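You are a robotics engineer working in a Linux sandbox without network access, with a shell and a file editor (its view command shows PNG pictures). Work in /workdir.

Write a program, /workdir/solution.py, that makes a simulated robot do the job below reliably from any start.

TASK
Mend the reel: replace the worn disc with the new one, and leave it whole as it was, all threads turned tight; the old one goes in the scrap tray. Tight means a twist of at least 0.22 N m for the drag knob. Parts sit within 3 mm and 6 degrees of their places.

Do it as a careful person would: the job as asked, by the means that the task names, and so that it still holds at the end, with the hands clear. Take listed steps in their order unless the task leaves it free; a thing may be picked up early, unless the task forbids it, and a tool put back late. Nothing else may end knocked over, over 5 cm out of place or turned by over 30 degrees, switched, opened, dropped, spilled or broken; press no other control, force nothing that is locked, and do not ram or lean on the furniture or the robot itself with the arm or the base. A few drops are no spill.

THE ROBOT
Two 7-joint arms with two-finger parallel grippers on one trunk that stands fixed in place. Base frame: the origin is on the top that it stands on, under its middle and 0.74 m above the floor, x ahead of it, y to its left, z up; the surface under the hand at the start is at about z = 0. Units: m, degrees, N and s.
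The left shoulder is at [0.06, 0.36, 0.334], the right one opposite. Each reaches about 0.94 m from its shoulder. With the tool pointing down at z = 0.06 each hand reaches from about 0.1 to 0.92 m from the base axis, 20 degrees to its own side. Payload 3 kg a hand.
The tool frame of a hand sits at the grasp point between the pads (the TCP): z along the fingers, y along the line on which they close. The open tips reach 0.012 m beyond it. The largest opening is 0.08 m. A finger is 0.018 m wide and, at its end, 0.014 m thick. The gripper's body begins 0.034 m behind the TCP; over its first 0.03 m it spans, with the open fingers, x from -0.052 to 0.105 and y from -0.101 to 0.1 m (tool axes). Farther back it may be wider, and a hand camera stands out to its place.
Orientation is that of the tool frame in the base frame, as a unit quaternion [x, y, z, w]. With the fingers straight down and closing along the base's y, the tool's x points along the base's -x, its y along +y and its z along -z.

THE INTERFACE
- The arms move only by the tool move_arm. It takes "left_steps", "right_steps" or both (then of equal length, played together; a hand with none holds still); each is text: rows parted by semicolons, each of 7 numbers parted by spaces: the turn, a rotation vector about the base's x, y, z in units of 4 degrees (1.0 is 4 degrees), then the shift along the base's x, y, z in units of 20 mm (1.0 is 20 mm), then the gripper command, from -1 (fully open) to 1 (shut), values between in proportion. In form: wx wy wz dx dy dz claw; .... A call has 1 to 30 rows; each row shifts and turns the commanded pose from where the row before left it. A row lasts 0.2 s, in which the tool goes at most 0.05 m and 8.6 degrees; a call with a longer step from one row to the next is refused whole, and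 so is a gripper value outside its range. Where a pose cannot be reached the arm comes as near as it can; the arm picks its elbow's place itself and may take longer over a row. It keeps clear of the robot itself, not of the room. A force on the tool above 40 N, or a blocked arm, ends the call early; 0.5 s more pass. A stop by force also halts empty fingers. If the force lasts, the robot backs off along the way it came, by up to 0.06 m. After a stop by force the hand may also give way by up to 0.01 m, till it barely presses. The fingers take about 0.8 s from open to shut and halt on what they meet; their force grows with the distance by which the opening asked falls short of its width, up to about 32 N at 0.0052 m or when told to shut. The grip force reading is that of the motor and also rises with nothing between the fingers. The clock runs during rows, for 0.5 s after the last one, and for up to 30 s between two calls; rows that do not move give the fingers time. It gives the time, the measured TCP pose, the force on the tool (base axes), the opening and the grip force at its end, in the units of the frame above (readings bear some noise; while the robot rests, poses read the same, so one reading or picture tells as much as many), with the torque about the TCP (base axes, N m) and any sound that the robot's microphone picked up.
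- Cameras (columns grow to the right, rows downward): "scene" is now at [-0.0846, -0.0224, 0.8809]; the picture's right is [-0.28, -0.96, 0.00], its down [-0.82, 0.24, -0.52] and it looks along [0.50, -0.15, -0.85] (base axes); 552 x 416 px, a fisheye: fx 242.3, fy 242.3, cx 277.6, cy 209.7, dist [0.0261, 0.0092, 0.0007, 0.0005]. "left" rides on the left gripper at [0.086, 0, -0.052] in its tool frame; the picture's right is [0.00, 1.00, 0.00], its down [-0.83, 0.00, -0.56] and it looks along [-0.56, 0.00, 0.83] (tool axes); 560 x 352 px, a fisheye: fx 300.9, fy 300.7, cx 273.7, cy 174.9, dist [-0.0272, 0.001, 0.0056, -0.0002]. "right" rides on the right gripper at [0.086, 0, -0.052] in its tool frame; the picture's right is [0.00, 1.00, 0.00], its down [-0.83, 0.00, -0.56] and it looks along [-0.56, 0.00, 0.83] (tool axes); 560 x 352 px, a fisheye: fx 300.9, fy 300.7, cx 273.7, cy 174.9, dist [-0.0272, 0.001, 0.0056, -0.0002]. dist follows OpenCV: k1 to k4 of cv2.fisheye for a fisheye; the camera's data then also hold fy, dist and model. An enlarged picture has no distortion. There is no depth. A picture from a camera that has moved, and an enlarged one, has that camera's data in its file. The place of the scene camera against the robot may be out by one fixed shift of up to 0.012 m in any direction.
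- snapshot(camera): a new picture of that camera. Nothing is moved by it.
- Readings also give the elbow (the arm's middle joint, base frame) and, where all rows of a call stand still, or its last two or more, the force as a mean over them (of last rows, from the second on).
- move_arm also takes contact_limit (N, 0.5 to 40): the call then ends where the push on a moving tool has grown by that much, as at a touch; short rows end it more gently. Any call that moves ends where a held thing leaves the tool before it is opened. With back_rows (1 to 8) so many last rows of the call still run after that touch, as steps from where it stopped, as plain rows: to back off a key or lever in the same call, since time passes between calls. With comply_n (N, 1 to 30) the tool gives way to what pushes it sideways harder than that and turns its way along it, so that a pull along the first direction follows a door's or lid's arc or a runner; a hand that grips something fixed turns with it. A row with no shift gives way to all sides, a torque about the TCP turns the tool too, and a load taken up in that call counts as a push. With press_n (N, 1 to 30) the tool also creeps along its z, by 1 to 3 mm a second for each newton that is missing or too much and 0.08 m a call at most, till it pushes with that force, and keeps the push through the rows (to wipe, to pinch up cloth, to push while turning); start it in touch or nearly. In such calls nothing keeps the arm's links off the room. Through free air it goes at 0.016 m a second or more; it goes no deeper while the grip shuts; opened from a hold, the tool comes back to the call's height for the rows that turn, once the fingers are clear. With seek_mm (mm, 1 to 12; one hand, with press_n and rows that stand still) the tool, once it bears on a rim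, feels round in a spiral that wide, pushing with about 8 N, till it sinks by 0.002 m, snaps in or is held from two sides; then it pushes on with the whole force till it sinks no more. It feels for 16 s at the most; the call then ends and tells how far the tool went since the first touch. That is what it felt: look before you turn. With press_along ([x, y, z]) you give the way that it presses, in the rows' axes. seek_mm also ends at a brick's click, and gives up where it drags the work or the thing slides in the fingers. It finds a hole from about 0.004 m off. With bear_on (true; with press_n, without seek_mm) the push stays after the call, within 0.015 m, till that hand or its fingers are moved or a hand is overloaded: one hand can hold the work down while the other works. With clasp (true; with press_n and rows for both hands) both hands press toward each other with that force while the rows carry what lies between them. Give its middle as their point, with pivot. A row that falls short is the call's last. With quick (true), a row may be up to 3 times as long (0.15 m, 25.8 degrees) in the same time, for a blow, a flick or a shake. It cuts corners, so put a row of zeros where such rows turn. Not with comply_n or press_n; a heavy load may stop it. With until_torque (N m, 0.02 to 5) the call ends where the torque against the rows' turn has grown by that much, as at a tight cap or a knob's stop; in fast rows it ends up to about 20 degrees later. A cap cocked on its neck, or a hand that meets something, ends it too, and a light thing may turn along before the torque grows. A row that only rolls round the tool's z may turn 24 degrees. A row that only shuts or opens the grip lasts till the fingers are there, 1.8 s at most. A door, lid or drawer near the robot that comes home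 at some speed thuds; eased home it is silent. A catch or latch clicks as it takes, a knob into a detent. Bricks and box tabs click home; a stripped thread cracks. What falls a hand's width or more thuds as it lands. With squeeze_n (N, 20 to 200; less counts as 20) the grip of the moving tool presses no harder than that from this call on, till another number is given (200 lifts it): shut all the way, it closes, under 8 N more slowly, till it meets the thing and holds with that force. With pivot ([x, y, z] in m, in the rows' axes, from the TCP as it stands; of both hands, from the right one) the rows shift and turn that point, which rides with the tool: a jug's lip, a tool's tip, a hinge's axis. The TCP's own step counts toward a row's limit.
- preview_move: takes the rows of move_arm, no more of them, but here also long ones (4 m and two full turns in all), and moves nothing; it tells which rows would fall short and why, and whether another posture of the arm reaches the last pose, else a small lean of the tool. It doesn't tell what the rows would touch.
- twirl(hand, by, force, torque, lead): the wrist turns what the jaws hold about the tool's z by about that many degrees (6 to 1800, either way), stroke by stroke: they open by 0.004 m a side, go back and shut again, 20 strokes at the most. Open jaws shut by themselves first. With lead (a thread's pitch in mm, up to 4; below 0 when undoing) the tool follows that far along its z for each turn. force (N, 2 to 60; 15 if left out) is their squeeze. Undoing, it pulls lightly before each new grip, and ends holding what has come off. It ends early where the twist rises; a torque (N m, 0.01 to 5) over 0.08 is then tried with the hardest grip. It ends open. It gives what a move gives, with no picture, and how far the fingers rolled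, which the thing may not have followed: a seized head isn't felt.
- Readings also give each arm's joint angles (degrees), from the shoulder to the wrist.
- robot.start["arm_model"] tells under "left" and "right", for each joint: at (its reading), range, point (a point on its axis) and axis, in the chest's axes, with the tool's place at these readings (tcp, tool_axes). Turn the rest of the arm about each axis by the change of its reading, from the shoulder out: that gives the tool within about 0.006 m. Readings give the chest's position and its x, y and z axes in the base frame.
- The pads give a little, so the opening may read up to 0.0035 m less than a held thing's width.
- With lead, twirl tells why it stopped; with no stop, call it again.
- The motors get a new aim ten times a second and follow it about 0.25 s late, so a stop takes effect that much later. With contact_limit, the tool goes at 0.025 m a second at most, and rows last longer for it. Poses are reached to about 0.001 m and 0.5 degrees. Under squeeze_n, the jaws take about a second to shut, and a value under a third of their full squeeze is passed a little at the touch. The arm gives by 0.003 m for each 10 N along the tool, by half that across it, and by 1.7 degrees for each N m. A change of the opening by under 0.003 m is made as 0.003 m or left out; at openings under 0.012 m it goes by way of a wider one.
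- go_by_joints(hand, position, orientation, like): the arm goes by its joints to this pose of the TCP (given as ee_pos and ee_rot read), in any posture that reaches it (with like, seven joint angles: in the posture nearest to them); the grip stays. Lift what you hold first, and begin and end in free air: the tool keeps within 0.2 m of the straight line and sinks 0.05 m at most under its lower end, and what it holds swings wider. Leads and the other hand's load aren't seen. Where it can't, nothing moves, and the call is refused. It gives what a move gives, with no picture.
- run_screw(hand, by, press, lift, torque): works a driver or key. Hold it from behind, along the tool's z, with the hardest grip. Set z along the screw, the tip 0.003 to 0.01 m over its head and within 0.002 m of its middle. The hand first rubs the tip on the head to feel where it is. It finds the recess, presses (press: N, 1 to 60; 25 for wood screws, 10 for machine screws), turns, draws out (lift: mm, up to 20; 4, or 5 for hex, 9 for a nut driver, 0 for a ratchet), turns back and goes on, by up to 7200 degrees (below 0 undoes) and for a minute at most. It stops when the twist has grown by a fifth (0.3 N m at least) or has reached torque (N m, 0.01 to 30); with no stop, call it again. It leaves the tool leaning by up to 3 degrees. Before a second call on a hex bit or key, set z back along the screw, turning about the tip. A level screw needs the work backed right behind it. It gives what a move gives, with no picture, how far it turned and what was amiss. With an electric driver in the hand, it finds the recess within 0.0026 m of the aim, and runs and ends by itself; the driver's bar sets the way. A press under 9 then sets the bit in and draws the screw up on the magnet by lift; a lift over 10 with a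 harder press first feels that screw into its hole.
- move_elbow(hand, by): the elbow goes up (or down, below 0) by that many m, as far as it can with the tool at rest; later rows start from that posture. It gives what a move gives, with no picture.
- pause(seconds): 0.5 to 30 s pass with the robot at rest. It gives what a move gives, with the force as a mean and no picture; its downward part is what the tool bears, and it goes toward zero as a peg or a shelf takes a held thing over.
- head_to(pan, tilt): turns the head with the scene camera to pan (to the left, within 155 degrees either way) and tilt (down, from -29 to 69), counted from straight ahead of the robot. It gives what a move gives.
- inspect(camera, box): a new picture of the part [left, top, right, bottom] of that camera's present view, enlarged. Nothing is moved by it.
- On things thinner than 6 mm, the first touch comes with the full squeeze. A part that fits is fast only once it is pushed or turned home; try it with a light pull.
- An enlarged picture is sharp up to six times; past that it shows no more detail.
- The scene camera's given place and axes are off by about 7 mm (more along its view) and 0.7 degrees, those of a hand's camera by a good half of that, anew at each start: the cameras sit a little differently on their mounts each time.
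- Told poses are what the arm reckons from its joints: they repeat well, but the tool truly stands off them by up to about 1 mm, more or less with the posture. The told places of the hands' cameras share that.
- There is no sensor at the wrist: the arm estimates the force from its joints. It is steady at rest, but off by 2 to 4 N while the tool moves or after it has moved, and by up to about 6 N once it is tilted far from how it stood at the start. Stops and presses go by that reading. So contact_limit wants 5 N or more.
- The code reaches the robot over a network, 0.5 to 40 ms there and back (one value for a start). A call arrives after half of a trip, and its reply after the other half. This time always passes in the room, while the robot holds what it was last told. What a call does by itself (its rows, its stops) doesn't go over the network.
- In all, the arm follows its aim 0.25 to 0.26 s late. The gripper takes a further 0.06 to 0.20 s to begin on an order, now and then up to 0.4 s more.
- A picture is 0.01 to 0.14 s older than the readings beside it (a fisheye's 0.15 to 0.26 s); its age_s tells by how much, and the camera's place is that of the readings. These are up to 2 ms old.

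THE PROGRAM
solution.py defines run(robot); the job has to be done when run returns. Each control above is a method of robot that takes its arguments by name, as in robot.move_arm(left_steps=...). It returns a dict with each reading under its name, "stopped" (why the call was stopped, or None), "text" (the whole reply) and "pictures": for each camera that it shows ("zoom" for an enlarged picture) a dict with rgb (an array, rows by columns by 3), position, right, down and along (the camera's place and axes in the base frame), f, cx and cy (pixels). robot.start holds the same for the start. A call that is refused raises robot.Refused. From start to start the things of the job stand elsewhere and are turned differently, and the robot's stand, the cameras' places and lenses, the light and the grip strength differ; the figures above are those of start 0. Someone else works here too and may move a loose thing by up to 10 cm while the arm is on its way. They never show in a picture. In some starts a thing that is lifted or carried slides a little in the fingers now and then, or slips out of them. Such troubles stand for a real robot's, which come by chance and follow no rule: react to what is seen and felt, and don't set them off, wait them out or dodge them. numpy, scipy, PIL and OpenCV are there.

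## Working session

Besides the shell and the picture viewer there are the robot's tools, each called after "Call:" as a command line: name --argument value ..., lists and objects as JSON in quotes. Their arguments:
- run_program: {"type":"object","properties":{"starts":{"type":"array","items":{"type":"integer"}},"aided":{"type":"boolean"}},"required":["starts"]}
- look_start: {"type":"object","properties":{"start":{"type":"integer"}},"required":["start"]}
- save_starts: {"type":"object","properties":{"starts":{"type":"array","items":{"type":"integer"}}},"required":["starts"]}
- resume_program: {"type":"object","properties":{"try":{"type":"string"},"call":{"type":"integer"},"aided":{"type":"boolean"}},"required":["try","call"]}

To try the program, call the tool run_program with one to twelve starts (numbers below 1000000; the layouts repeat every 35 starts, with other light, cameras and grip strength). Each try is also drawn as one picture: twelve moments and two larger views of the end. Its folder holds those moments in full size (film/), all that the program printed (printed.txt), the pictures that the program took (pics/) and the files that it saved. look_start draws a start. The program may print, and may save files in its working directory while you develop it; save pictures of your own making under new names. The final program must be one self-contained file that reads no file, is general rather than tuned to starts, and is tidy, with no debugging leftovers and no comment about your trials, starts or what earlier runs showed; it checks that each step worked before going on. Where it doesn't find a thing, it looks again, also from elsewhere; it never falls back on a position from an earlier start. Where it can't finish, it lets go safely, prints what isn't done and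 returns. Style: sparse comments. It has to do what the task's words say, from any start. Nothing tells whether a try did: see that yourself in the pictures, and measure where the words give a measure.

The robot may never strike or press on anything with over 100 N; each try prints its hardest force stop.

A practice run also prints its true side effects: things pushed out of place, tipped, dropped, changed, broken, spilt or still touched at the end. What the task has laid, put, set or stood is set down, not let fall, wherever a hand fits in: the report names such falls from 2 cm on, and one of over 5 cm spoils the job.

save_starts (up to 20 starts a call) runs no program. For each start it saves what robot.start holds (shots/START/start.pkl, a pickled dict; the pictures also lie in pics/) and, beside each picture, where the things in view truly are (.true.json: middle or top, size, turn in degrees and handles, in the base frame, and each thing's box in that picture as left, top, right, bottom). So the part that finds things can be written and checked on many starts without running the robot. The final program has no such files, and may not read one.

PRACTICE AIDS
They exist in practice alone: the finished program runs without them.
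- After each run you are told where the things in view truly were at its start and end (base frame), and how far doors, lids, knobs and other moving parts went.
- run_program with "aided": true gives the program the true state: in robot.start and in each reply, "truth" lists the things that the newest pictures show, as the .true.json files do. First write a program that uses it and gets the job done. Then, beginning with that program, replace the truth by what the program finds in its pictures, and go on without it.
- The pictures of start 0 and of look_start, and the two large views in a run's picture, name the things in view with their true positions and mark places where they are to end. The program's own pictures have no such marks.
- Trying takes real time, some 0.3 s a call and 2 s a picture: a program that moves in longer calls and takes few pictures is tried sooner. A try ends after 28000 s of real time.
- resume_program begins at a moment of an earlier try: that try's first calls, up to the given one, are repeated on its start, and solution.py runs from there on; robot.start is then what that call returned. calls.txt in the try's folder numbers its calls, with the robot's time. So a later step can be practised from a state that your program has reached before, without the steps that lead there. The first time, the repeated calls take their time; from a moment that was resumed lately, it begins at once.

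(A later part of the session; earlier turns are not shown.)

```bash
cd /workdir && wc -l src/*.py && cat build.sh && cat src/job.py
```

```text
  186 src/arm.py
  152 src/head.py
  449 src/job.py
   88 src/kin.py
  240 src/plan.py
  126 src/see.py
  128 src/things.py
 1369 total
#!/bin/sh
# ./build.sh [dev files...]  ; no args = final build
cd /workdir && cat src/head.py src/things.py src/see.py src/kin.py src/arm.py src/plan.py src/job.py "$@" > solution.py && python3 -c "import solution"
# The job

AHEAD_OF_ROBOT = np.array([0.25, -0.05, 15, 0, 0, 0])
HOVER = 0.048
STROKE = 4 * KNOB.flats
SURELY_TIGHT = 0.4  # N m; 0.22 is asked for


def lookouts(place, height):
    """Goals from which a hand's camera sees the place."""
    return [[[*local([*place[:2], yaw], share * height), height, yaw, 0]]
            for yaw in range(0, 360, 30) for share in (0.2, 0.4)]


class Job:
    def __init__(self, robot):
        self.robot, self.readings = robot, dict(robot.start)
        self.left, self.right = self.arms = [Arm(robot, name, self.readings) for name in ("left", "right")]
        self.bench = Bench(self.arms)
        self.places = self.bench.places
        self.head, self.yaws, self.forms, self.tight = None, {}, {part: part for part in PARTS}, False
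        self.unsure, self.lost, self.tries = False, set(), Counter()

    # Looking

    def sight(self, camera, thing, near, reach=0.12):
        """The likeness, place and form of the best match for the thing round a place.

        A part may also lie askew, have fallen over, or hang high on the spindle.
        """
        def guess(form, place, likeness, odds=0.0):
            return likeness + odds + 0.08 * (np.linalg.norm(foot(place - near)) < 0.004), place, form

        view = camera.look(foot(near), reach + np.abs(thing.edges[:, :2]).max())
        place, likeness = view.seek(thing, near, reach, self.bench.ground)
        guesses = [guess(thing, place, likeness)]
        if thing in PARTS and (likeness < LIKENESS or not self.bench.on_spindle(place)):
            guesses.append(guess(thing, *view.match(thing, place[None], [0.004, 0.004, 6, 0.004, 12, 12]), -0.12))
            for form in FALLEN.get(thing, []):
                guesses.append(guess(form, *view.seek(form, near, reach, self.bench.ground), -0.05))
            if apart(near, self.bench.reel) < reach:
                step = [0.0004, 0.0004, 8 * (thing.period > 0), 0.002, 0, 0]
                spindle = lattice([*self.bench.reel[:3], 0.068, 0, 0], [0, 0, thing.period / 2, 0.04, 0, 0], step)
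                guesses.append(guess(thing, *view.match(thing, spindle, step), 0.03))
        likeness, place, form = max(guesses, key=itemgetter(0))
        place[3] = max(place[3], NEW.seat * self.bench.on_spindle(place))
        return likeness, place, form

    def locate(self, camera, thing, near):
        """Looks for the thing round a place and notes where it is; tells whether it was seen."""
        likeness, place, form = self.sight(camera, thing, near)
        seen = likeness > LIKENESS * (0.8 if camera.arm and camera.arm.hold else 1)
        if seen:
            self.places[thing], self.forms[thing] = place, form
        return seen

    def find(self, arm, thing):
        """The place of a thing that should be under the hand."""
        arm.camera.calibrate()
        if not any(self.locate(camera, thing, self.places[thing]) for camera in (arm.camera, self.head)):
            self.lost.add(thing)
            raise Mishap(f"the {thing.name} is not where it was")
        return self.places[thing]

    def search(self, thing, near, reach=0.12):
        """Looks all over the bench, nearest first: from the head, then from the hands."""
        def spots(step):
            return sorted(self.bench.grid(step), key=lambda spot: apart(spot, near))

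        hints = []
        for spot in [self.sight(self.head, thing, near, reach)[1], *spots(0.2)]:
            likeness, place, form = self.sight(self.head, thing, spot)
            if likeness > LIKENESS + 0.15 * (thing in PARTS):
                self.places[thing], self.forms[thing] = place, form
                return
            hints.append((likeness, place))
        for spot in [max(hints, key=itemgetter(0))[1], near, *spots(0.14)]:
            for arm in self.arms:
                with suppress(OutOfReach):
                    if self.bench.rank(arm, lookouts(spot, 0.15), 0.08, 0, self.bench.blocks()):
                        self.make_way(arm)
                    self.bench.reach(arm, lookouts(spot, 0.15), 0.08)
                    arm.open(0.08)
                    if self.locate(arm.camera, thing, spot):
                        return
                    break
        raise Trouble(f"the {thing.name} is nowhere to be seen")

    def read_yaws(self, arm):
        """Notes how the parts of the whole reel are turned, with a hand above it."""
        view = arm.camera.look(foot(self.seat(CRANK)), 0.08)
        for part in (SPOOL, CRANK, KNOB):
            place, likeness = view.seek(part, self.places[part], 0.002)
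            if likeness > 0.7 * LIKENESS and self.bench.on_spindle(place):
                self.places[part][2] = place[2]

    def survey(self):
        self.make_way()
        for pan in (-15, -40, 10):
            self.readings.update(self.robot.head_to(pan=pan, tilt=69))
            self.head = Camera(self.robot, "scene", self.robot.snapshot(camera="scene")["pictures"]["scene"])
            view = self.head.look(foot(AHEAD_OF_ROBOT), 0.52)
            reel, likeness = view.seek(REEL, AHEAD_OF_ROBOT, 0.3)
            reel, likeness = self.head.look(foot(reel), 0.15).match(REEL, reel[None], [0.004, 0.004, 1, 0.008, 0, 0])
            if likeness > 0.8 * LIKENESS:
                break
        else:
            raise Trouble("the reel is nowhere to be seen")
        self.head.position[2] -= reel[3]
        self.places[REEL] = reel * [1, 1, 1, 0, 0, 0]
        self.yaws = dict.fromkeys(PARTS, reel[2] + 90)
        self.places.update({part: self.seat(part) for part in PARTS if part is not NEW})
        for thing in (LEAFLET, TRAY):
            self.search(thing, self.bench.reel, 0.4)
        self.left.open(KNOB.width + 0.014)
        self.centre_on_reel(self.left, lookouts(self.bench.reel, LEAFLET_TOP + 0.04), 0.06)
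        both_sides = [[[*self.bench.reel[:2], 0.16, yaw + turn, 0] for turn in (0, way)]
                      for yaw in range(0, 360, 30) for way in (-180, 180)]
        self.centre_on_reel(self.left, both_sides, 0.02)
        self.read_yaws(self.left)
        self.yaws.update({part: self.places[part][2] for part in self.bench.stack})
        self.make_way()
        self.search(NEW, self.bench.reel, 0.4)

    def centre_on_reel(self, arm, goals, reach):
        """Finds the spindle from the poses of a goal, and shifts all that the head has seen to match."""
        for _ in range(3):
            found = []
            goal = self.bench.reach(arm, goals, 0.06, self.bench.random.random(len(goals)) / 5)
            arm.camera.calibrate()
            for pose in goal:
                arm.swing(pose, pose[3] - goal[0, 3])
                view = arm.camera.look(foot(self.seat(CRANK)), SPOOL.radius + reach)
                found.append(view.seek(SPOOL, self.places[SPOOL], reach))
            if min(likeness for _, likeness in found) > 0.8 * LIKENESS:
                shift = np.mean([place[:2] for place, _ in found], 0) - self.bench.reel[:2]
                for place in [self.head.position, *self.places.values()]:
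                    place[:2] += shift
                return
        raise Trouble("the hand's camera doesn't find the spool")

    def take_stock(self):
        self.make_way()
        for thing in (LEAFLET, TRAY, *PARTS):
            if thing in self.lost:
                self.search(thing, self.places[thing])
                self.lost.remove(thing)
            elif thing not in self.bench.stack:
                self.locate(self.head, thing, self.places[thing])
        self.unsure = False

    def seat(self, part):
        return np.r_[self.bench.reel[:2], self.yaws[part], part.seat, 0, 0]

    def seated(self, part):
        error = self.places[part] - self.seat(part)
        yaw_counts = part is CRANK or (part is SPOOL and part is self.bench.stack[-1])
        turned_off = yaw_counts and abs(wrap(error[2], part.period)) > 4.5 and self.tries[self.fit, part] < 4
        return abs(error[3]) < 0.0025 and not turned_off and (part is not KNOB or self.tight)

    def scrapped(self):
        if WORN not in self.places or TRAY not in self.places:
            return False
        inside = placed([block(0, 0, 0, TRAY_HALF - WORN.radius)], self.places[TRAY])[0]
        return flat_gap(self.places[WORN], inside) < 0.002 and self.places[WORN][3] < 0.012

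    # Handling

    def make_way(self, worker=None):
        """Takes the arms to rest, all but the one that is to work."""
        for arm in self.arms:
            if arm is not worker and np.linalg.norm(arm.aim - REST[arm.name]) > 0.02:
                self.bench.reach(arm, [[[*REST[arm.name], yaw, 0]] for yaw in (150, 180, 210)], 0.08)

    def withdraw(self):
        for arm in self.arms:
            if not arm.hold and arm.claw > 0.9:
                arm.open(arm.read("opening") + 0.012)
            height = self.bench.headroom(arm)
            if height > arm.aim[2]:
                arm.lift(height)

    def descent(self, hold, place, yaw):
        """The poses over a place and at it."""
        pose = hold.pose(place, yaw)
        by_reel = apart(place, self.bench.reel) < 0.09
        return [raised(pose, SPINDLE_TIP + 0.022 - place[3] if by_reel else HOVER * (1 + (hold.lean < 0))), pose]

    def form_to_grip(self, part, anyhow):
        return CRANK_BY_HANDLE if anyhow and self.forms[part] is CRANK else self.forms[part]

    def grasping(self, part, anyhow):
        """Goals, opening, costs and obstacles for gripping a part: as it is held for fitting, or anyhow."""
        place, form, threaded = self.places[part], self.form_to_grip(part, anyhow), part in self.bench.stack
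        yaws, opening = place[2] + np.arange(0, 360, form.flats or 15), form.width + 0.014
        if threaded and part.lean:
            yaws, opening = self.bench.reel[2] + np.array([90, -90]), part.width + 0.005
        leans, skews = (form.leans, [0, -20, 20]) if anyhow or form.tilt else ([part.lean], [0])
        goals, costs = [], []
        for yaw, lean, skew, out in product(yaws, leans, skews, {-form.handle, form.handle}):
            across = -90 * np.sign(form.righting(lean))
            goal = self.descent(Hold.planned(form, lean), np.r_[local(place, out), place[2:]], yaw + skew + across)
            goals.append([*goal, turned(goal[1], STROKE)] if threaded and part is KNOB else goal)
            costs.append((max(lean, -3 * lean) + 2 * abs(skew) + 5 * (form.tilt - abs(form.righting(lean)))) / 100)
        return goals, opening, costs, self.bench.around(part, place)

    def pick(self, arm, part, anyhow):
        self.make_way(arm)
        for _ in range(4):
            expected, form, grasping = self.places[part], self.form_to_grip(part, anyhow), self.grasping(part, anyhow)
            arm.open(grasping[1])
            hover, pose = self.bench.reach(arm, *grasping)[:2]
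            place = self.find(arm, part)
            turn = wrap(place[2] - expected[2], form.flats) if form.flats else 0
            tilt = self.forms[part].tilt - form.tilt
            if np.linalg.norm(foot(place - expected)) < 0.006 and abs(turn) < 8 and abs(tilt) < 20:
                break
        else:
            raise Mishap(f"the {part.name} doesn't keep its place")
        hold = Hold(part, pose[4], offset(pose, expected), twist=place[2] - pose[3] - turn,
                    droop=part.radius * np.radians(np.linalg.norm(place[4:])))
        pose, screwed_on = hold.pose(place, pose[3] + turn), part is KNOB and part in self.bench.stack
        if screwed_on:
            pose[:2] = self.bench.reel[:2]
        arm.lower(pose)
        if arm.height > pose[2] + 0.004 + hold.droop:
            raise Mishap(f"the fingers don't get down round the {part.name}")
        hold.offset[0] = offset([*arm.read("ee_pos"), pose[3]], place)[0]
        if screwed_on:
            self.unscrew(arm, pose)
        else:
            arm.grip(form)
        if form.tilt:
            hold.lean += form.righting(hold.lean)
            hold.droop += part.radius
        arm.hold, self.forms[part] = hold, part
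        del self.places[part]
        if not arm.lift(hover[2]):
            raise Mishap(f"the {part.name} catches on something")

    def take(self, part, arms=None):
        """Picks the part up, in the way that it is fitted if that can be done, or else in any way."""
        loose = part not in self.bench.stack
        for arm, anyhow in product(arms or self.arms, (False, True) if loose else (False,)):
            with suppress(OutOfReach):
                self.pick(arm, part, anyhow)
                return arm
        if loose:
            self.lost.add(part)
        raise OutOfReach(f"no hand gets at the {part.name}")

    def release(self, arm, hover):
        part = arm.hold.part
        self.places[part] = arm.hold.place(arm.pose)
        arm.open(part.width + (0.005 if part.lean else 0.009))
        if not arm.lift(hover[2]):
            raise Mishap("the hand catches on something")
        self.find(arm, part)

    def parking(self, hold):
        """Goals, opening and costs for setting a part down on the bench."""
        spots, costs = self.bench.free_spots(hold.part)
        return [self.descent(hold, spot, spot[2] - hold.twist) for spot in spots], hold.part.width + 0.016, costs

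    def reserve_room(self):
        for part in (SPOOL, CRANK):
            hold = Hold.planned(part, 0)
            for goal, *_ in self.bench.rank(self.left, *self.parking(hold), self.bench.blocks())[:1]:
                self.bench.reserved[part] = hold.place(goal[1])

    def park(self, arm):
        self.bench.reserved.pop(arm.hold.part, None)
        for last in (False, False, True):
            hover, pose = self.bench.reach(arm, *self.parking(arm.hold))
            if arm.set_down(pose[2]) < SLIDE + arm.hold.droop or last:
                return self.release(arm, hover)
            self.bench.shunned.append(block(*pose[:2], 0, radius=0.03))
            arm.lift(hover[2])

    def clear(self, part):
        """Picks up a part that has fallen over or onto something else, or first what is in the way of that."""
        try:
            self.take(part)
        except OutOfReach:
            if not self.bench.stack or apart(self.places[part], self.bench.reel) > 0.12:
                raise
            self.take(self.bench.stack[-1])

    def scrapping(self, hold):
        """Goals, opening, costs and obstacles for laying a part in the tray."""
        tray = self.places[TRAY] + [0, 0, 0, TRAY_FLOOR, 0, 0]
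        spots = lattice([0, 0, 0], [0.015, 0.008, 170], [0.015, 0.008, 10])
        goals = [self.descent(hold, np.r_[local(tray, x, y), tray[2:]], tray[2] + yaw) for x, y, yaw in spots]
        return goals, hold.part.width + 0.007, 5 * np.hypot(*spots.T[:2]), self.bench.around(hold.part, tray)

    def scrap(self, part):
        arm = self.take(part, self.arms[::-1] if self.tries[self.scrap, part] % 2 else self.arms)
        for _ in range(4):
            tray = self.places[TRAY]
            hover, pose = self.bench.reach(arm, *self.scrapping(arm.hold))
            if apart(self.find(arm, TRAY), tray) < 0.003:
                break
        if arm.set_down(pose[2]) > SLIDE + arm.hold.droop:
            raise Mishap(f"the {part.name} doesn't get down into the tray")
        self.release(arm, hover)
        self.find(arm, TRAY)

    def fit(self, part):
        arm, seat = self.take(part), self.seat(part)
        hold = arm.hold
        if arm is not self.left or not hold.fit_for_spindle():
            return self.park(arm)
        turns = np.arange(0, 360, 180 if part.lean else part.period or 30)
        yaw = self.bench.reel[2] + 90 if part.lean else seat[2] - hold.twist
        goals = [self.descent(hold, seat, yaw + turn) for turn in turns]
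        if part is KNOB:
            goals = [[*goal, turned(goal[1], -STROKE)] for goal in goals]
        costs = 0.5 * (turns > 0) * (part in (SPOOL, CRANK))
        hover, pose = self.bench.reach(arm, goals, part.width + 0.006, costs, self.bench.around(part, seat))[:2]
        arm.lower(raised(hover, -0.01))
        height = pose[2] + THREAD * (part is KNOB)
        if arm.set_down(height) > SLIDE and (not arm.press(seek_mm=4) or arm.set_down(height) > SLIDE):
            raise Mishap(f"the {part.name} doesn't go down the spindle")
        if part is KNOB:
            self.screw_on(arm, np.r_[seat[:2], pose[2:]])
            arm.lift(hover[2])
            self.find(arm, KNOB)
            self.read_yaws(arm)
            self.unsure = True
        else:
            self.release(arm, hover)

    # The drag knob

    def unscrew(self, arm, pose):
        self.tight = False
        for stroke in range(1, 16):
            arm.grip(KNOB)
            arm.roll(STROKE, 24)
            if arm.tug() and arm.lift(SPINDLE_TIP + 0.005 + KNOB.grip):
                return
            arm.open(KNOB.width + 0.014)
            arm.swing(raised(pose, min(stroke * PITCH * STROKE / 360, THREAD)), -STROKE)
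        raise Mishap("the drag knob doesn't come off")

    def screw_on(self, arm, pose):
        arm.move(raised(pose, arm.height - 0.001 - pose[2]))
        arm.roll(KNOB.flats - STROKE, 16, press_n=5, press_along=[0, 0, -1])
        if arm.tug():
            raise Mishap("the drag knob hasn't caught the thread")
        self.places[KNOB] = self.seat(KNOB)
        arm.open(KNOB.width + 0.014)
        for stroke in range(1, 16):
            arm.swing(raised(pose, max(THREAD - stroke * PITCH * STROKE / 360, 0)), STROKE)
            arm.grip(KNOB, 25)
            self.tight = self.tighten(arm, pose[3] - STROKE)
            arm.open(KNOB.width + 0.014)
            if self.tight:
                return
        raise Mishap("the drag knob doesn't get tight")

    def tighten(self, arm, end):
        """Turns the knob till the tool's yaw is end, or till it is tight; tells whether it is.

        One reading of the twist is too rough, so each stop is checked in small steps. At a still higher twist the
        lobes pry the jaws apart, which keeps the thread from stripping.
        """
        openings, twists = [arm.read("opening")], []
        for most, options in ([(STROKE, {"until_torque": 0.3})] + [(3, {})] * 10) * 7:
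            rest = (arm.pose[3] - end + 30) % 360 - 30
            if rest < 1:
                break
            arm.roll(-min(rest, most), 12, **options)
            twists = [] if options else [*twists[-5:], arm.read("ft_torque")[2]]
            openings.append(arm.read("opening"))
            if sum(twists) / 6 > SURELY_TIGHT or openings[-1] > min(openings) + 0.0005:
                return True
        return False

    # The order of work

    def next_step(self):
        """What is to be done next, and to what, going by where things are; None once all is done."""
        stack = self.bench.stack
        for part in PARTS:
            place = self.places[part]
            astray = part not in stack and (place[3] > 0.006 or place[4:].any() or self.forms[part].tilt)
            if astray and not (part is WORN and self.scrapped()) and self.tries[self.clear, part] < 4:
                return self.clear, part
        if stack != BUILD[:len(stack)] or not all(self.seated(part) for part in stack):
            return self.scrap if stack[-1] is WORN else self.take, stack[-1]
        if not self.scrapped() and (self.tries[self.scrap, WORN] < 4 or stack == BUILD):
            return self.scrap, WORN
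        return (self.fit, BUILD[len(stack)]) if stack != BUILD else None

    def work(self):
        self.survey()
        self.reserve_room()
        for _ in range(15):
            try:
                self.withdraw()
                while True:
                    for arm in self.arms:
                        if arm.hold:
                            self.park(arm)
                    if self.unsure:
                        self.take_stock()
                    step = self.next_step()
                    if not step:
                        return self.make_way()
                    self.tries[step] += 1
                    if self.tries[step] > 7:
                        raise Trouble(f"the {step[1].name} doesn't get where it should")
                    self.bench.whim = max(self.tries[step] - 2, 0)
                    step[0](step[1])
            except (Mishap, self.robot.Refused) as mishap:
                self.note(mishap)
        raise Trouble("too much has gone wrong")

    def note(self, mishap):
        print(f"Setback: {mishap}.")
        self.unsure = True
        if isinstance(mishap, Dropped):
            self.places[mishap.part] = mishap.place * [1, 1, 1, 0, 0, 0]
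            self.lost.add(mishap.part)

    def give_up(self, reason):
        for arm in self.arms:
            with suppress(Mishap, self.robot.Refused):
                if arm.hold:
                    hover = arm.pose
                    arm.set_down(-arm.hold.offset[2])
                    self.release(arm, hover)
        with suppress(Mishap, self.robot.Refused):
            self.withdraw()
            self.make_way()
        stack = self.bench.stack
        undone = [f"fitting the {part.name}" for part in BUILD if part not in stack or not self.seated(part)]
        undone += ["scrapping the worn disc"] * (not self.scrapped())
        print(f"Stopped, as {reason}. Not done: {', '.join(undone) or 'the last look'}.")


def run(robot):
    job = Job(robot)
    try:
        job.work()
        print("The new disc is in, the drag knob is tight and the worn disc lies in the scrap tray.")
    except (Trouble, Mishap, robot.Refused) as reason:
        job.give_up(reason)
```

```bash
cd /workdir && cat src/head.py src/things.py src/see.py
```

```text
"""Replace the worn drag disc of the reel: strip the spindle, swap the discs, build the reel up again.

A pose of a tool is (x, y, z, yaw, lean); a place of a thing is (x, y, yaw, z, tilt about x, tilt about y).
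Units are metres and degrees, but radians for joints.
"""
from collections import Counter
from contextlib import suppress
from dataclasses import dataclass, replace
from itertools import product
from operator import itemgetter

import cv2
import numpy as np
from scipy.spatial.transform import Rotation


class Trouble(Exception):
    """The job can't go on."""


class Mishap(Exception):
    """A step went wrong and can be tried again."""


class OutOfReach(Mishap):
    pass


class Dropped(Mishap):
    def __init__(self, part, place):
        super().__init__(f"the {part.name} left the fingers")
        self.part, self.place = part, place


# Geometry

def wrap(angle, period=360):
    return (angle + period / 2) % period - period / 2


def apart(a, b):
    return np.hypot(a[0] - b[0], a[1] - b[1])


def local(place, x, y=0.0):
    """A point given in the frame of a place."""
    c, s = np.cos(np.radians(place[2])), np.sin(np.radians(place[2]))
    return np.array([place[0] + c * x - s * y, place[1] + s * x + c * y])


def offset(pose, place):
    """How far the place lies ahead of the pose, to its left and above it."""
    return np.r_[local([0, 0, -pose[3]], place[0] - pose[0], place[1] - pose[1]), place[3] - pose[2]]


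def foot(places):
    return places[..., [0, 1, 3]]


def raised(pose, height):
    return np.asarray(pose, float) + [0, 0, height, 0, 0]


def turned(pose, angle):
    return np.asarray(pose, float) + [0, 0, 0, angle, 0]


def rotation(vectors):
    v = np.asarray(vectors, float)
    return Rotation.from_rotvec(v.reshape(-1, 3)).as_matrix().reshape(v.shape + (3,))


def frames(places):
    angles = np.radians(places[..., [4, 5, 2]])
    return rotation(angles * [1, 1, 0]) @ rotation(angles * [0, 0, 1])


def attitude(yaw, lean):
    """Tool axes. Yaw is the heading of the tool's x; lean raises the camera's side."""
    yaw, lean = np.radians(yaw), np.radians(lean)
    c, s, cl, sl = np.cos(yaw), np.sin(yaw), np.cos(lean), np.sin(lean)
    x = np.stack([c * cl, s * cl, sl + 0 * c], -1)
    z = np.stack([c * sl, s * sl, -cl + 0 * c], -1)
    return np.stack([x, np.cross(z, x), z], -1)


def legs(path, count):
    """The paths with each leg cut into count steps."""
    steps = np.linspace(path[..., :-1, :], path[..., 1:, :], count + 1, axis=-2)[..., 1:, :]
    return np.concatenate([path[..., :1, :], steps.reshape(path.shape[:-2] + (-1, 5))], -2)


def lattice(place, reach, step):
    axes = [p + s * np.arange(-round(r / s), round(r / s) + 1) if r else [p] for p, r, s in zip(place, reach, step)]
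    return np.stack(np.meshgrid(*axes), -1).reshape(-1, len(axes))


def block(x, y, top, half=(0, 0), radius=0, yaw=0):
    """An obstacle that stands on the bench: a rectangle with rounded corners."""
    return [x, y, top, *half, radius, yaw]


def placed(blocks, place):
    return [block(*local(place, *b[:2]), b[2] + place[3], b[3:5], b[5], b[6] + place[2]) for b in blocks]


def flat_gap(points, obstacle):
    x, y, _, half_x, half_y, radius, yaw = np.float32(obstacle)
    dx, dy, c, s = points[..., 0] - x, points[..., 1] - y, np.cos(np.radians(yaw)), np.sin(np.radians(yaw))
    u = np.maximum(np.abs(dx * c + dy * s) - half_x, 0)
    v = np.maximum(np.abs(dy * c - dx * s) - half_y, 0)
    return np.sqrt(u * u + v * v) - radius


def gap_to_blocks(balls, blocks):
    square = np.ones_like(balls[..., 0])
    for b in blocks:
        square = np.minimum(square, np.maximum(flat_gap(balls, b), 0) ** 2 + np.maximum(balls[..., 2] - b[2], 0) ** 2)
    return (np.sqrt(square) - balls[..., 3]).min(-1)


def gap_between(balls, others):
    a, b = balls[..., :3], np.swapaxes(others[..., :3], -1, -2)
    square = (a * a).sum(-1, keepdims=True) + (b * b).sum(-2, keepdims=True) - 2 * a @ b
    return (np.sqrt(np.abs(square)) - balls[..., 3:] - others[..., None, :, 3]).min((-1, -2))


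def carried(balls, tcp, tool):
    centres = tcp[..., None, :] + balls[:, :3] @ np.swapaxes(tool, -1, -2)
    return np.concatenate([centres, np.broadcast_to(balls[:, 3:], centres[..., :1].shape)], -1).astype(np.float32)


def ring(radius, z, count, x=0.0, y=0.0):
    """Edge samples (point and direction) of a level circle."""
    c, s = np.cos(np.arange(count) * 2 * np.pi / count), np.sin(np.arange(count) * 2 * np.pi / count)
    return np.c_[x + radius * c, y + radius * s, z + 0 * c, -s, c, 0 * c]


def line(a, b, count):
    along = np.subtract(b, a)
    return np.c_[np.linspace(a, b, 2 * count + 1)[1::2], np.tile(along / np.linalg.norm(along), (count, 1))]


def repeated(count, *edges):
    turns = rotation(np.outer(np.arange(count), [0, 0, 2 * np.pi / count]))
    return (np.concatenate(edges).reshape(-1, 3) @ turns).reshape(-1, 6)


def mirrored(*edges):
    return np.concatenate([e * [1, side, 1, 1, side, 1] for e in edges for side in (1, -1)])


# The things of the job, each in its own frame

@dataclass(eq=False)
class Thing:
    name: str
    solids: list
    edges: np.ndarray
    period: float  # the turn after which it looks the same; 0 if it is round
    patch: np.ndarray
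    warmth: tuple  # the range of log(red / blue) over the patch


@dataclass(eq=False)
class Part(Thing):
    seat: float  # the height of its foot on the reel
    radius: float
    grip: float  # the height of the TCP over its foot
    width: float  # the opening that holds it
    flats: float = 0  # the turn from one pair of faces to the next; 0 if any yaw will do
    lean: float = 0  # of the hand that fits it
    leans: tuple = (-25, 0, 20, 35, 50)  # with which a hand that grips it clears the bench
    tilt: float = 0  # how far it has fallen over, about its x
    handle: float = 0  # how far out along its x it is gripped

    def righting(self, lean):
        """The change of a hand's lean that brings the fallen part nearest to upright."""
        return np.clip(max((other - lean for other in self.leans), key=abs), -self.tilt, self.tilt)


def fallen(part, tilt, level, height, edges, patch, period=360, **changes):
    """The part as it lies fallen over. It is gripped at a level of its axis, which is now at that height."""
    def tipped(samples):
        about_grip = (samples - [0, 0, level, 0, 0, 0]).reshape(-1, 3) @ rotation([-np.radians(tilt), 0, 0])
        return about_grip.reshape(-1, 6) + [0, 0, height, 0, 0, 0]

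    return replace(part, tilt=tilt, edges=tipped(edges), patch=tipped(patch), period=period, flats=period, **changes)


WARM, GREY, BLUE = (0.27, 9), (-0.6, 0.3), (-9, -0.25)
SPINDLE_TIP, CRANK_ARM = 0.107, 0.05
PITCH, THREAD = 0.001, 0.006
TRAY_HALF, TRAY_FLOOR = np.array([0.065, 0.05]), 0.004
LEAFLET_TOP = 0.265

KNOB = Part(
    "drag knob", seat=0.098, radius=0.022, grip=0.0205, width=0.040, flats=60,
    solids=[block(0, 0, 0.023, radius=0.022)],
    edges=np.r_[ring(0.0106, 0.0225, 24),
                repeated(6, mirrored(line((0.0125, 0.0036, 0.02), (0.02, 0.0036, 0.02), 3)),
                         line((0.0207, -0.002, 0.0195), (0.0207, 0.002, 0.0195), 2))],
    period=60, patch=ring(0.008, 0.022, 6), warmth=GREY)
COLLAR = Part(
    "brass collar", seat=0.087, radius=0.0105, grip=0.014, width=0.0203,
    solids=[block(0, 0, 0.011, radius=0.0105)],
    edges=np.r_[ring(0.01, 0.011, 24), ring(0.0059, 0.011, 16), ring(0.0105, 0.001, 12)],
    period=0, patch=np.r_[ring(0.008, 0.011, 3), ring(0.008, 0.003, 6), ring(0, 0.009, 1)], warmth=WARM)
CRANK = Part(
    "crank", seat=0.078, radius=0.0125, grip=0.0138, width=0.0243, flats=180,
    solids=[block(0, 0, 0.009, radius=0.0125), block(0, 0, 0.006, (CRANK_ARM, 0), 0.007),
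            *(block(x, 0, 0.026, radius=0.009) for x in (-CRANK_ARM, CRANK_ARM))],
    edges=np.r_[ring(0.0056, 0.009, 10), ring(0.0128, 0.009, 16),
                repeated(2, mirrored(line((0.015, 0.0064, 0.0052), (0.04, 0.0064, 0.0052), 4)),
                         ring(0.0082, 0.023, 10, CRANK_ARM), ring(0.005, 0.0265, 6, CRANK_ARM))],
    period=180, patch=line((-0.04, 0, 0.006), (0.04, 0, 0.006), 8), warmth=GREY)
SPOOL = Part(
    "spool", seat=0.038, radius=0.051, grip=0.0395, width=0.0321,
    solids=[block(0, 0, 0.026, radius=0.051), block(0, 0, 0.04, radius=0.017)],
    edges=np.r_[repeated(10, ring(0.006, 0.0267, 5, 0.034)), ring(0.0508, 0.026, 24), ring(0.0168, 0.0397, 16),
                ring(0.006, 0.0397, 8)],
    period=36, patch=ring(0.013, 0.04, 6), warmth=GREY)
WORN = Part(
    "worn disc", seat=0.028, radius=0.027, grip=0.0165, width=0.053, lean=35,
    solids=[block(0, 0, 0.01, radius=0.027)],
    edges=np.r_[ring(0.0266, 0.01, 32), ring(0.0123, 0.01, 20), ring(0.0102, 0.01, 12), ring(0.0058, 0.009, 12)],
    period=0, patch=ring(0.019, 0.01, 6), warmth=GREY)
NEW = replace(WORN, name="new disc", warmth=WARM)
BUILD = [NEW, SPOOL, CRANK, COLLAR, KNOB]
PARTS = [WORN, *BUILD]

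CRANK_SIDE = np.concatenate(
    [ring(0.0128, z, 16)[1:8] for z in (0, 0.009)]
    + [line((s * 0.015, 0.0066, z), (s * 0.056, 0.0066, z), 5) for s in (-1, 1) for z in (0.0003, 0.004)]
    + [ring(0.009, 0.0015, 16, s * CRANK_ARM, 0.0187)[:, [0, 2, 1, 3, 5, 4]] for s in (-1, 1)])
COLLAR_SIDE = np.r_[ring(0.0105, 0.0003, 20)[1:10], ring(0.0105, 0.0107, 20)[1:10],
                    repeated(2, line((0.0105, 0, 0.001), (0.0105, 0, 0.01), 6))]
LOBE = np.r_[line((0.013, 0, 0.0122), (0.02, 0, 0.0122), 3), line((0.013, 0, 0.022), (0.02, 0, 0.022), 3),
             line((0.0215, 0, 0.014), (0.0215, 0, 0.02), 3)]
KNOB_SIDE = np.r_[np.delete(repeated(6, LOBE), np.s_[len(LOBE):3 * len(LOBE)], 0), ring(0.009, 0, 16)[:9],
                  repeated(2, line((0.0092, 0, 0.001), (0.0092, 0, 0.01), 4)), ring(0.0106, 0.0225, 16)[:9]]
KNOB_BOTTOM = np.r_[ring(0.0088, 0, 24), ring(0.0033, 0, 18),
                    repeated(6, mirrored(line((0.014, 0.0037, 0.0155), (0.02, 0.0037, 0.0155), 2)),
                             line((0.0212, -0.002, 0.0155), (0.0212, 0.002, 0.0155), 1))]
CRANK_BY_HANDLE = replace(CRANK, grip=0.019, width=0.0155, flats=0, handle=CRANK_ARM)
FALLEN = {
    CRANK: [fallen(CRANK_BY_HANDLE, tilt, 0.0215, height, CRANK_SIDE, ring(CRANK_ARM, 0.017, 2), grip=0.014)
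            for tilt, height in ((90, 0.0125), (108, 0.008))],
    COLLAR: [fallen(COLLAR, 90, 0.0055, 0.0105, COLLAR_SIDE, ring(0.009, 0.0055, 8)[:5], period=180)],
    KNOB: [*(fallen(KNOB, 44, 0.017, 0.0186, edges, KNOB.patch) for edges in (KNOB.edges, KNOB_SIDE)),
           fallen(KNOB, 90, 0.017, 0.02, KNOB_SIDE, ring(0.008, 0.015, 6)),
           fallen(KNOB, 180, 0, 0.023, KNOB_BOTTOM, ring(0.006, 0, 6), period=60, grip=0.027, width=0.018,
                  leans=(-32, 55))]}

RAILINGS = [block(0.5, 0, 0.18, (0.1, 1)), block(0, -0.69, 0.18, (1, 0.1))]
REEL = Thing(
    "reel",
    solids=[block(0, 0, 0.02, (0.075, 0.085)), block(0, 0, 0.028, radius=0.057), block(0, 0, SPINDLE_TIP, radius=0.005),
            block(0.066, 0, 0.056, (0.009, 0.04)), block(-0.057, 0, 0.062, (0, 0.016), 0.003), *RAILINGS],
    edges=np.r_[ring(0.0508, 0.064, 30),
                repeated(2, line((0.075, -0.08, 0.019), (0.075, 0.08, 0.019), 10),
                         line((-0.07, 0.085, 0.019), (0.07, 0.085, 0.019), 10),
                         mirrored(ring(0.0048, 0.021, 6, 0.0625, 0.0725)))],
    period=180, patch=ring(0.045, 0.064, 6), warmth=GREY)
TRAY = Thing(
    "scrap tray",
    solids=[block(0, 0, TRAY_FLOOR, TRAY_HALF), *(block(x, 0, 0.022, (0, 0.048), 0.002) for x in (-0.063, 0.063)),
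            *(block(0, y, 0.022, (0.063, 0), 0.002) for y in (-0.048, 0.048))],
    edges=repeated(2, line((0.065, -0.042, 0.021), (0.065, 0.042, 0.021), 14),
                   line((-0.057, 0.05, 0.021), (0.057, 0.05, 0.021), 18)),
    period=180, patch=mirrored(line((-0.06, 0.038, 0.015), (0.06, 0.038, 0.015), 4)), warmth=BLUE)
LEAFLET = Thing(
    "leaflet",
    solids=[block(0.0965 + 0.0077 * i, 0, LEAFLET_TOP * (i + 1) / 10, (0.0965 - 0.0077 * i, 0.215)) for i in range(10)],
    edges=np.r_[line((0, -0.21, 0.003), (0, 0.21, 0.003), 30),
                line((0.154, -0.21, LEAFLET_TOP), (0.154, 0.21, LEAFLET_TOP), 20),
                mirrored(line((0, 0.21, 0), (0.154, 0.21, LEAFLET_TOP), 20))],
    period=90, patch=line((0.05, -0.2, 0.1), (0.05, 0.2, 0.1), 8), warmth=GREY)


# Seeing

LIKENESS = 0.45
FINGERTIP = np.r_[line((8.8, 2, 9.1), (8.8, 13, 9.1), 7), line((8.8, 2, -5.8), (8.8, 8, -5.8), 4),
                  line((-8.8, 1, -5.6), (-8.8, 7, -5.6), 4), line((8, 8.3, -5.5), (-8, 8.3, -5.5), 6),
                  line((8.8, 9.3, 9), (8.8, 9.3, -5), 8), line((8.8, 14.2, 9), (8.8, 14.2, -5), 6)]
FINGERTIP[:, :3] /= 1000


def sample(image, at, outside=0):
    return cv2.remap(image, np.float32(at.real), np.float32(at.imag), cv2.INTER_LINEAR, borderValue=outside)


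def batches(places):
    return np.array_split(places, len(places) // 4000 + 1)


class View:
    """An enlarged picture. Pixel positions and directions are complex numbers."""

    def __init__(self, picture, position, axes):
        self.picture, self.position, self.axes = picture, position, axes
        colour = np.log(cv2.GaussianBlur(np.float32(picture["rgb"]), (0, 0), 0.7) + 20)
        across, down = (cv2.Sobel(colour, -1, *order, scale=1 / 8) for order in ((1, 0), (0, 1)))
        self.tensor = np.stack([across ** 2 - down ** 2, 2 * across * down, across ** 2 + down ** 2], 2).sum(3)
        self.warmth = colour[..., 0] - colour[..., 2]

    def pixel(self, place):
        """The size of a pixel at that place."""
        return np.linalg.norm(foot(place) - self.position) / self.picture["f"]

    def project(self, points, places):
        turn, shift = np.float32(self.axes.T @ frames(places)), np.float32((foot(places) - self.position) @ self.axes)
        x, y, z = np.moveaxis(np.tensordot(turn, np.float32(points).T, 1) + shift[..., None], -2, 0)
        scale = self.picture["f"] / np.maximum(z, 0.001)
        return (self.picture["cx"] + x * scale) + 1j * (self.picture["cy"] + y * scale)

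    def has_colour(self, thing, places):
        warmth = np.concatenate([sample(self.warmth, self.project(thing.patch[:, :3], some), np.nan)
                                 for some in batches(places)])
        return (np.nansum(warmth - thing.warmth[0], 1) > 0) & (np.nansum(warmth - thing.warmth[1], 1) < 0)

    def likeness(self, thing, places, blur):
        """How well the thing's edges, at each of the places, run along edges of the picture: 1 at best, 0 by chance."""
        blur = max(blur / self.pixel(places.mean(0)), 0.6)
        tensor = cv2.GaussianBlur(self.tensor, (0, 0), blur) * np.float32(1 + blur)
        found = tensor[..., :2] / (tensor[..., 2:] + 0.04 * np.sqrt(tensor[..., 2:]) + 1e-4)
        points, along = np.split(thing.edges, 2, 1)
        scores = np.zeros(len(places))
        for some in batches(np.flatnonzero(self.has_colour(thing, places))):
            if len(some):
                at, ahead = np.split(self.project(np.r_[points, points + 0.001 * along], places[some]), 2, 1)
                expected = -((ahead - at) / (np.abs(ahead - at) + 1e-6)) ** 2
                expected -= expected.mean(1, keepdims=True)
                scores[some] = (sample(found, at).view(np.complex64)[..., 0] * expected.conj()).real.mean(1)
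        return scores

    def match(self, thing, places, step):
        """The best match near the given places, which lie a step apart, and its likeness."""
        step, random = np.array(step, float), np.random.default_rng(0)
        pace, seeds = foot(step).max(), []
        places = places[np.argsort(-self.likeness(thing, places, pace / 2))[:3000]]
        while len(seeds) < 32 and len(places):
            seeds.append(places[0])
            places = places[(np.abs(places - places[0]) > 1.5 * step + 1e-6).any(1)]
        seeds = np.array(seeds)
        for size in np.geomspace(0.6, min(0.3 * self.pixel(seeds[0]) / pace, 0.2), 14):
            trials = seeds[:, None] + size * step * np.r_[np.zeros((1, 6)), random.normal(size=(79, 6))]
            scores = self.likeness(thing, trials.reshape(-1, 6), 0.7 * size * pace).reshape(-1, 80)
            order = np.argsort(-scores.max(1))[:max(len(seeds) * 4 // 5, 4)]
            seeds = trials[order, scores.argmax(1)[order]]
        return seeds[0], scores.max()

    def seek(self, thing, near, reach, ground=None):
        """The best match of the upright thing within reach of a place."""
        pace = max(np.linalg.norm(thing.edges[:, :2], axis=1).mean() / 10, 0.002)
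        step = [pace, pace, 8 * (thing.period > 0), 0, 0, 0]
        places = lattice(near * [1, 1, 1, 1, 0, 0], [reach, reach, thing.period / 2, 0, 0, 0], step)
        places = ground(thing, places) if ground else places
        place, likeness = self.match(thing, places, step) if len(places) else (near.copy(), 0)
        place[2] = near[2] + wrap(place[2] - near[2], thing.period or 360)
        return place, likeness


class Camera:
    """A camera, with its position and axes on what carries it: an arm's tool, or else the base."""

    def __init__(self, robot, name, picture, arm=None):
        self.robot, self.name, self.lens, self.arm = robot, name, picture, arm
        origin, frame = self.carrier()
        self.position = (picture["position"] - origin) @ frame
        self.axes = frame.T @ np.array([picture[key] for key in ("right", "down", "along")]).T
        self.calibrated = False

    def carrier(self):
        return (self.arm.read("ee_pos"), self.arm.tool) if self.arm else (np.zeros(3), np.eye(3))

    def look(self, point, radius):
        origin, frame = self.carrier()
        position, axes = origin + frame @ self.position, frame @ self.axes
        ray, size = (point - position) @ axes, np.array(self.lens["rgb"].shape[1::-1])
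        aside = np.linalg.norm(ray[:2]) + 1e-9
        middle = [self.lens["cx"], self.lens["cy"]] + self.lens["f"] * np.arctan2(aside, ray[2]) * ray[:2] / aside
        half = np.clip(self.lens["f"] * np.arctan2(radius, np.linalg.norm(ray)), 46, size.min() / 2)
        middle = np.clip(middle, half, size - half)
        box = [int(round(v)) for v in np.r_[middle - half, middle + half]]
        return View(self.robot.inspect(camera=self.name, box=box)["pictures"]["zoom"], position, axes)

    def calibrate(self):
        """Finds, once, where a hand's camera sits from where it sees the fingers."""
        if self.calibrated:
            return
        before, step, shifts = self.arm.read("opening"), np.array([1, 1, 0, 1, 0, 0]) * 0.0015, []
        for opening in (0.032, 0.044, before):
            self.arm.open(opening)
            tcp, tool = self.carrier()
            tips = mirrored(FINGERTIP + [0, self.arm.read("opening") / 2, 0, 0, 0, 0]).reshape(-1, 3) @ tool.T
            fingers = Thing("fingers", [], tips.reshape(-1, 6), 0, tips[:1], (-9, 9))
            near = lattice([*tcp[:2], 0, tcp[2], 0, 0], 10 * step, step)
            place, likeness = self.look(tcp, 0.055).match(fingers, near, step)
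            if likeness > LIKENESS:
                shifts.append((foot(place) - tcp) @ tool)
        if shifts:
            self.position, self.calibrated = self.position - np.median(shifts, 0), True
```

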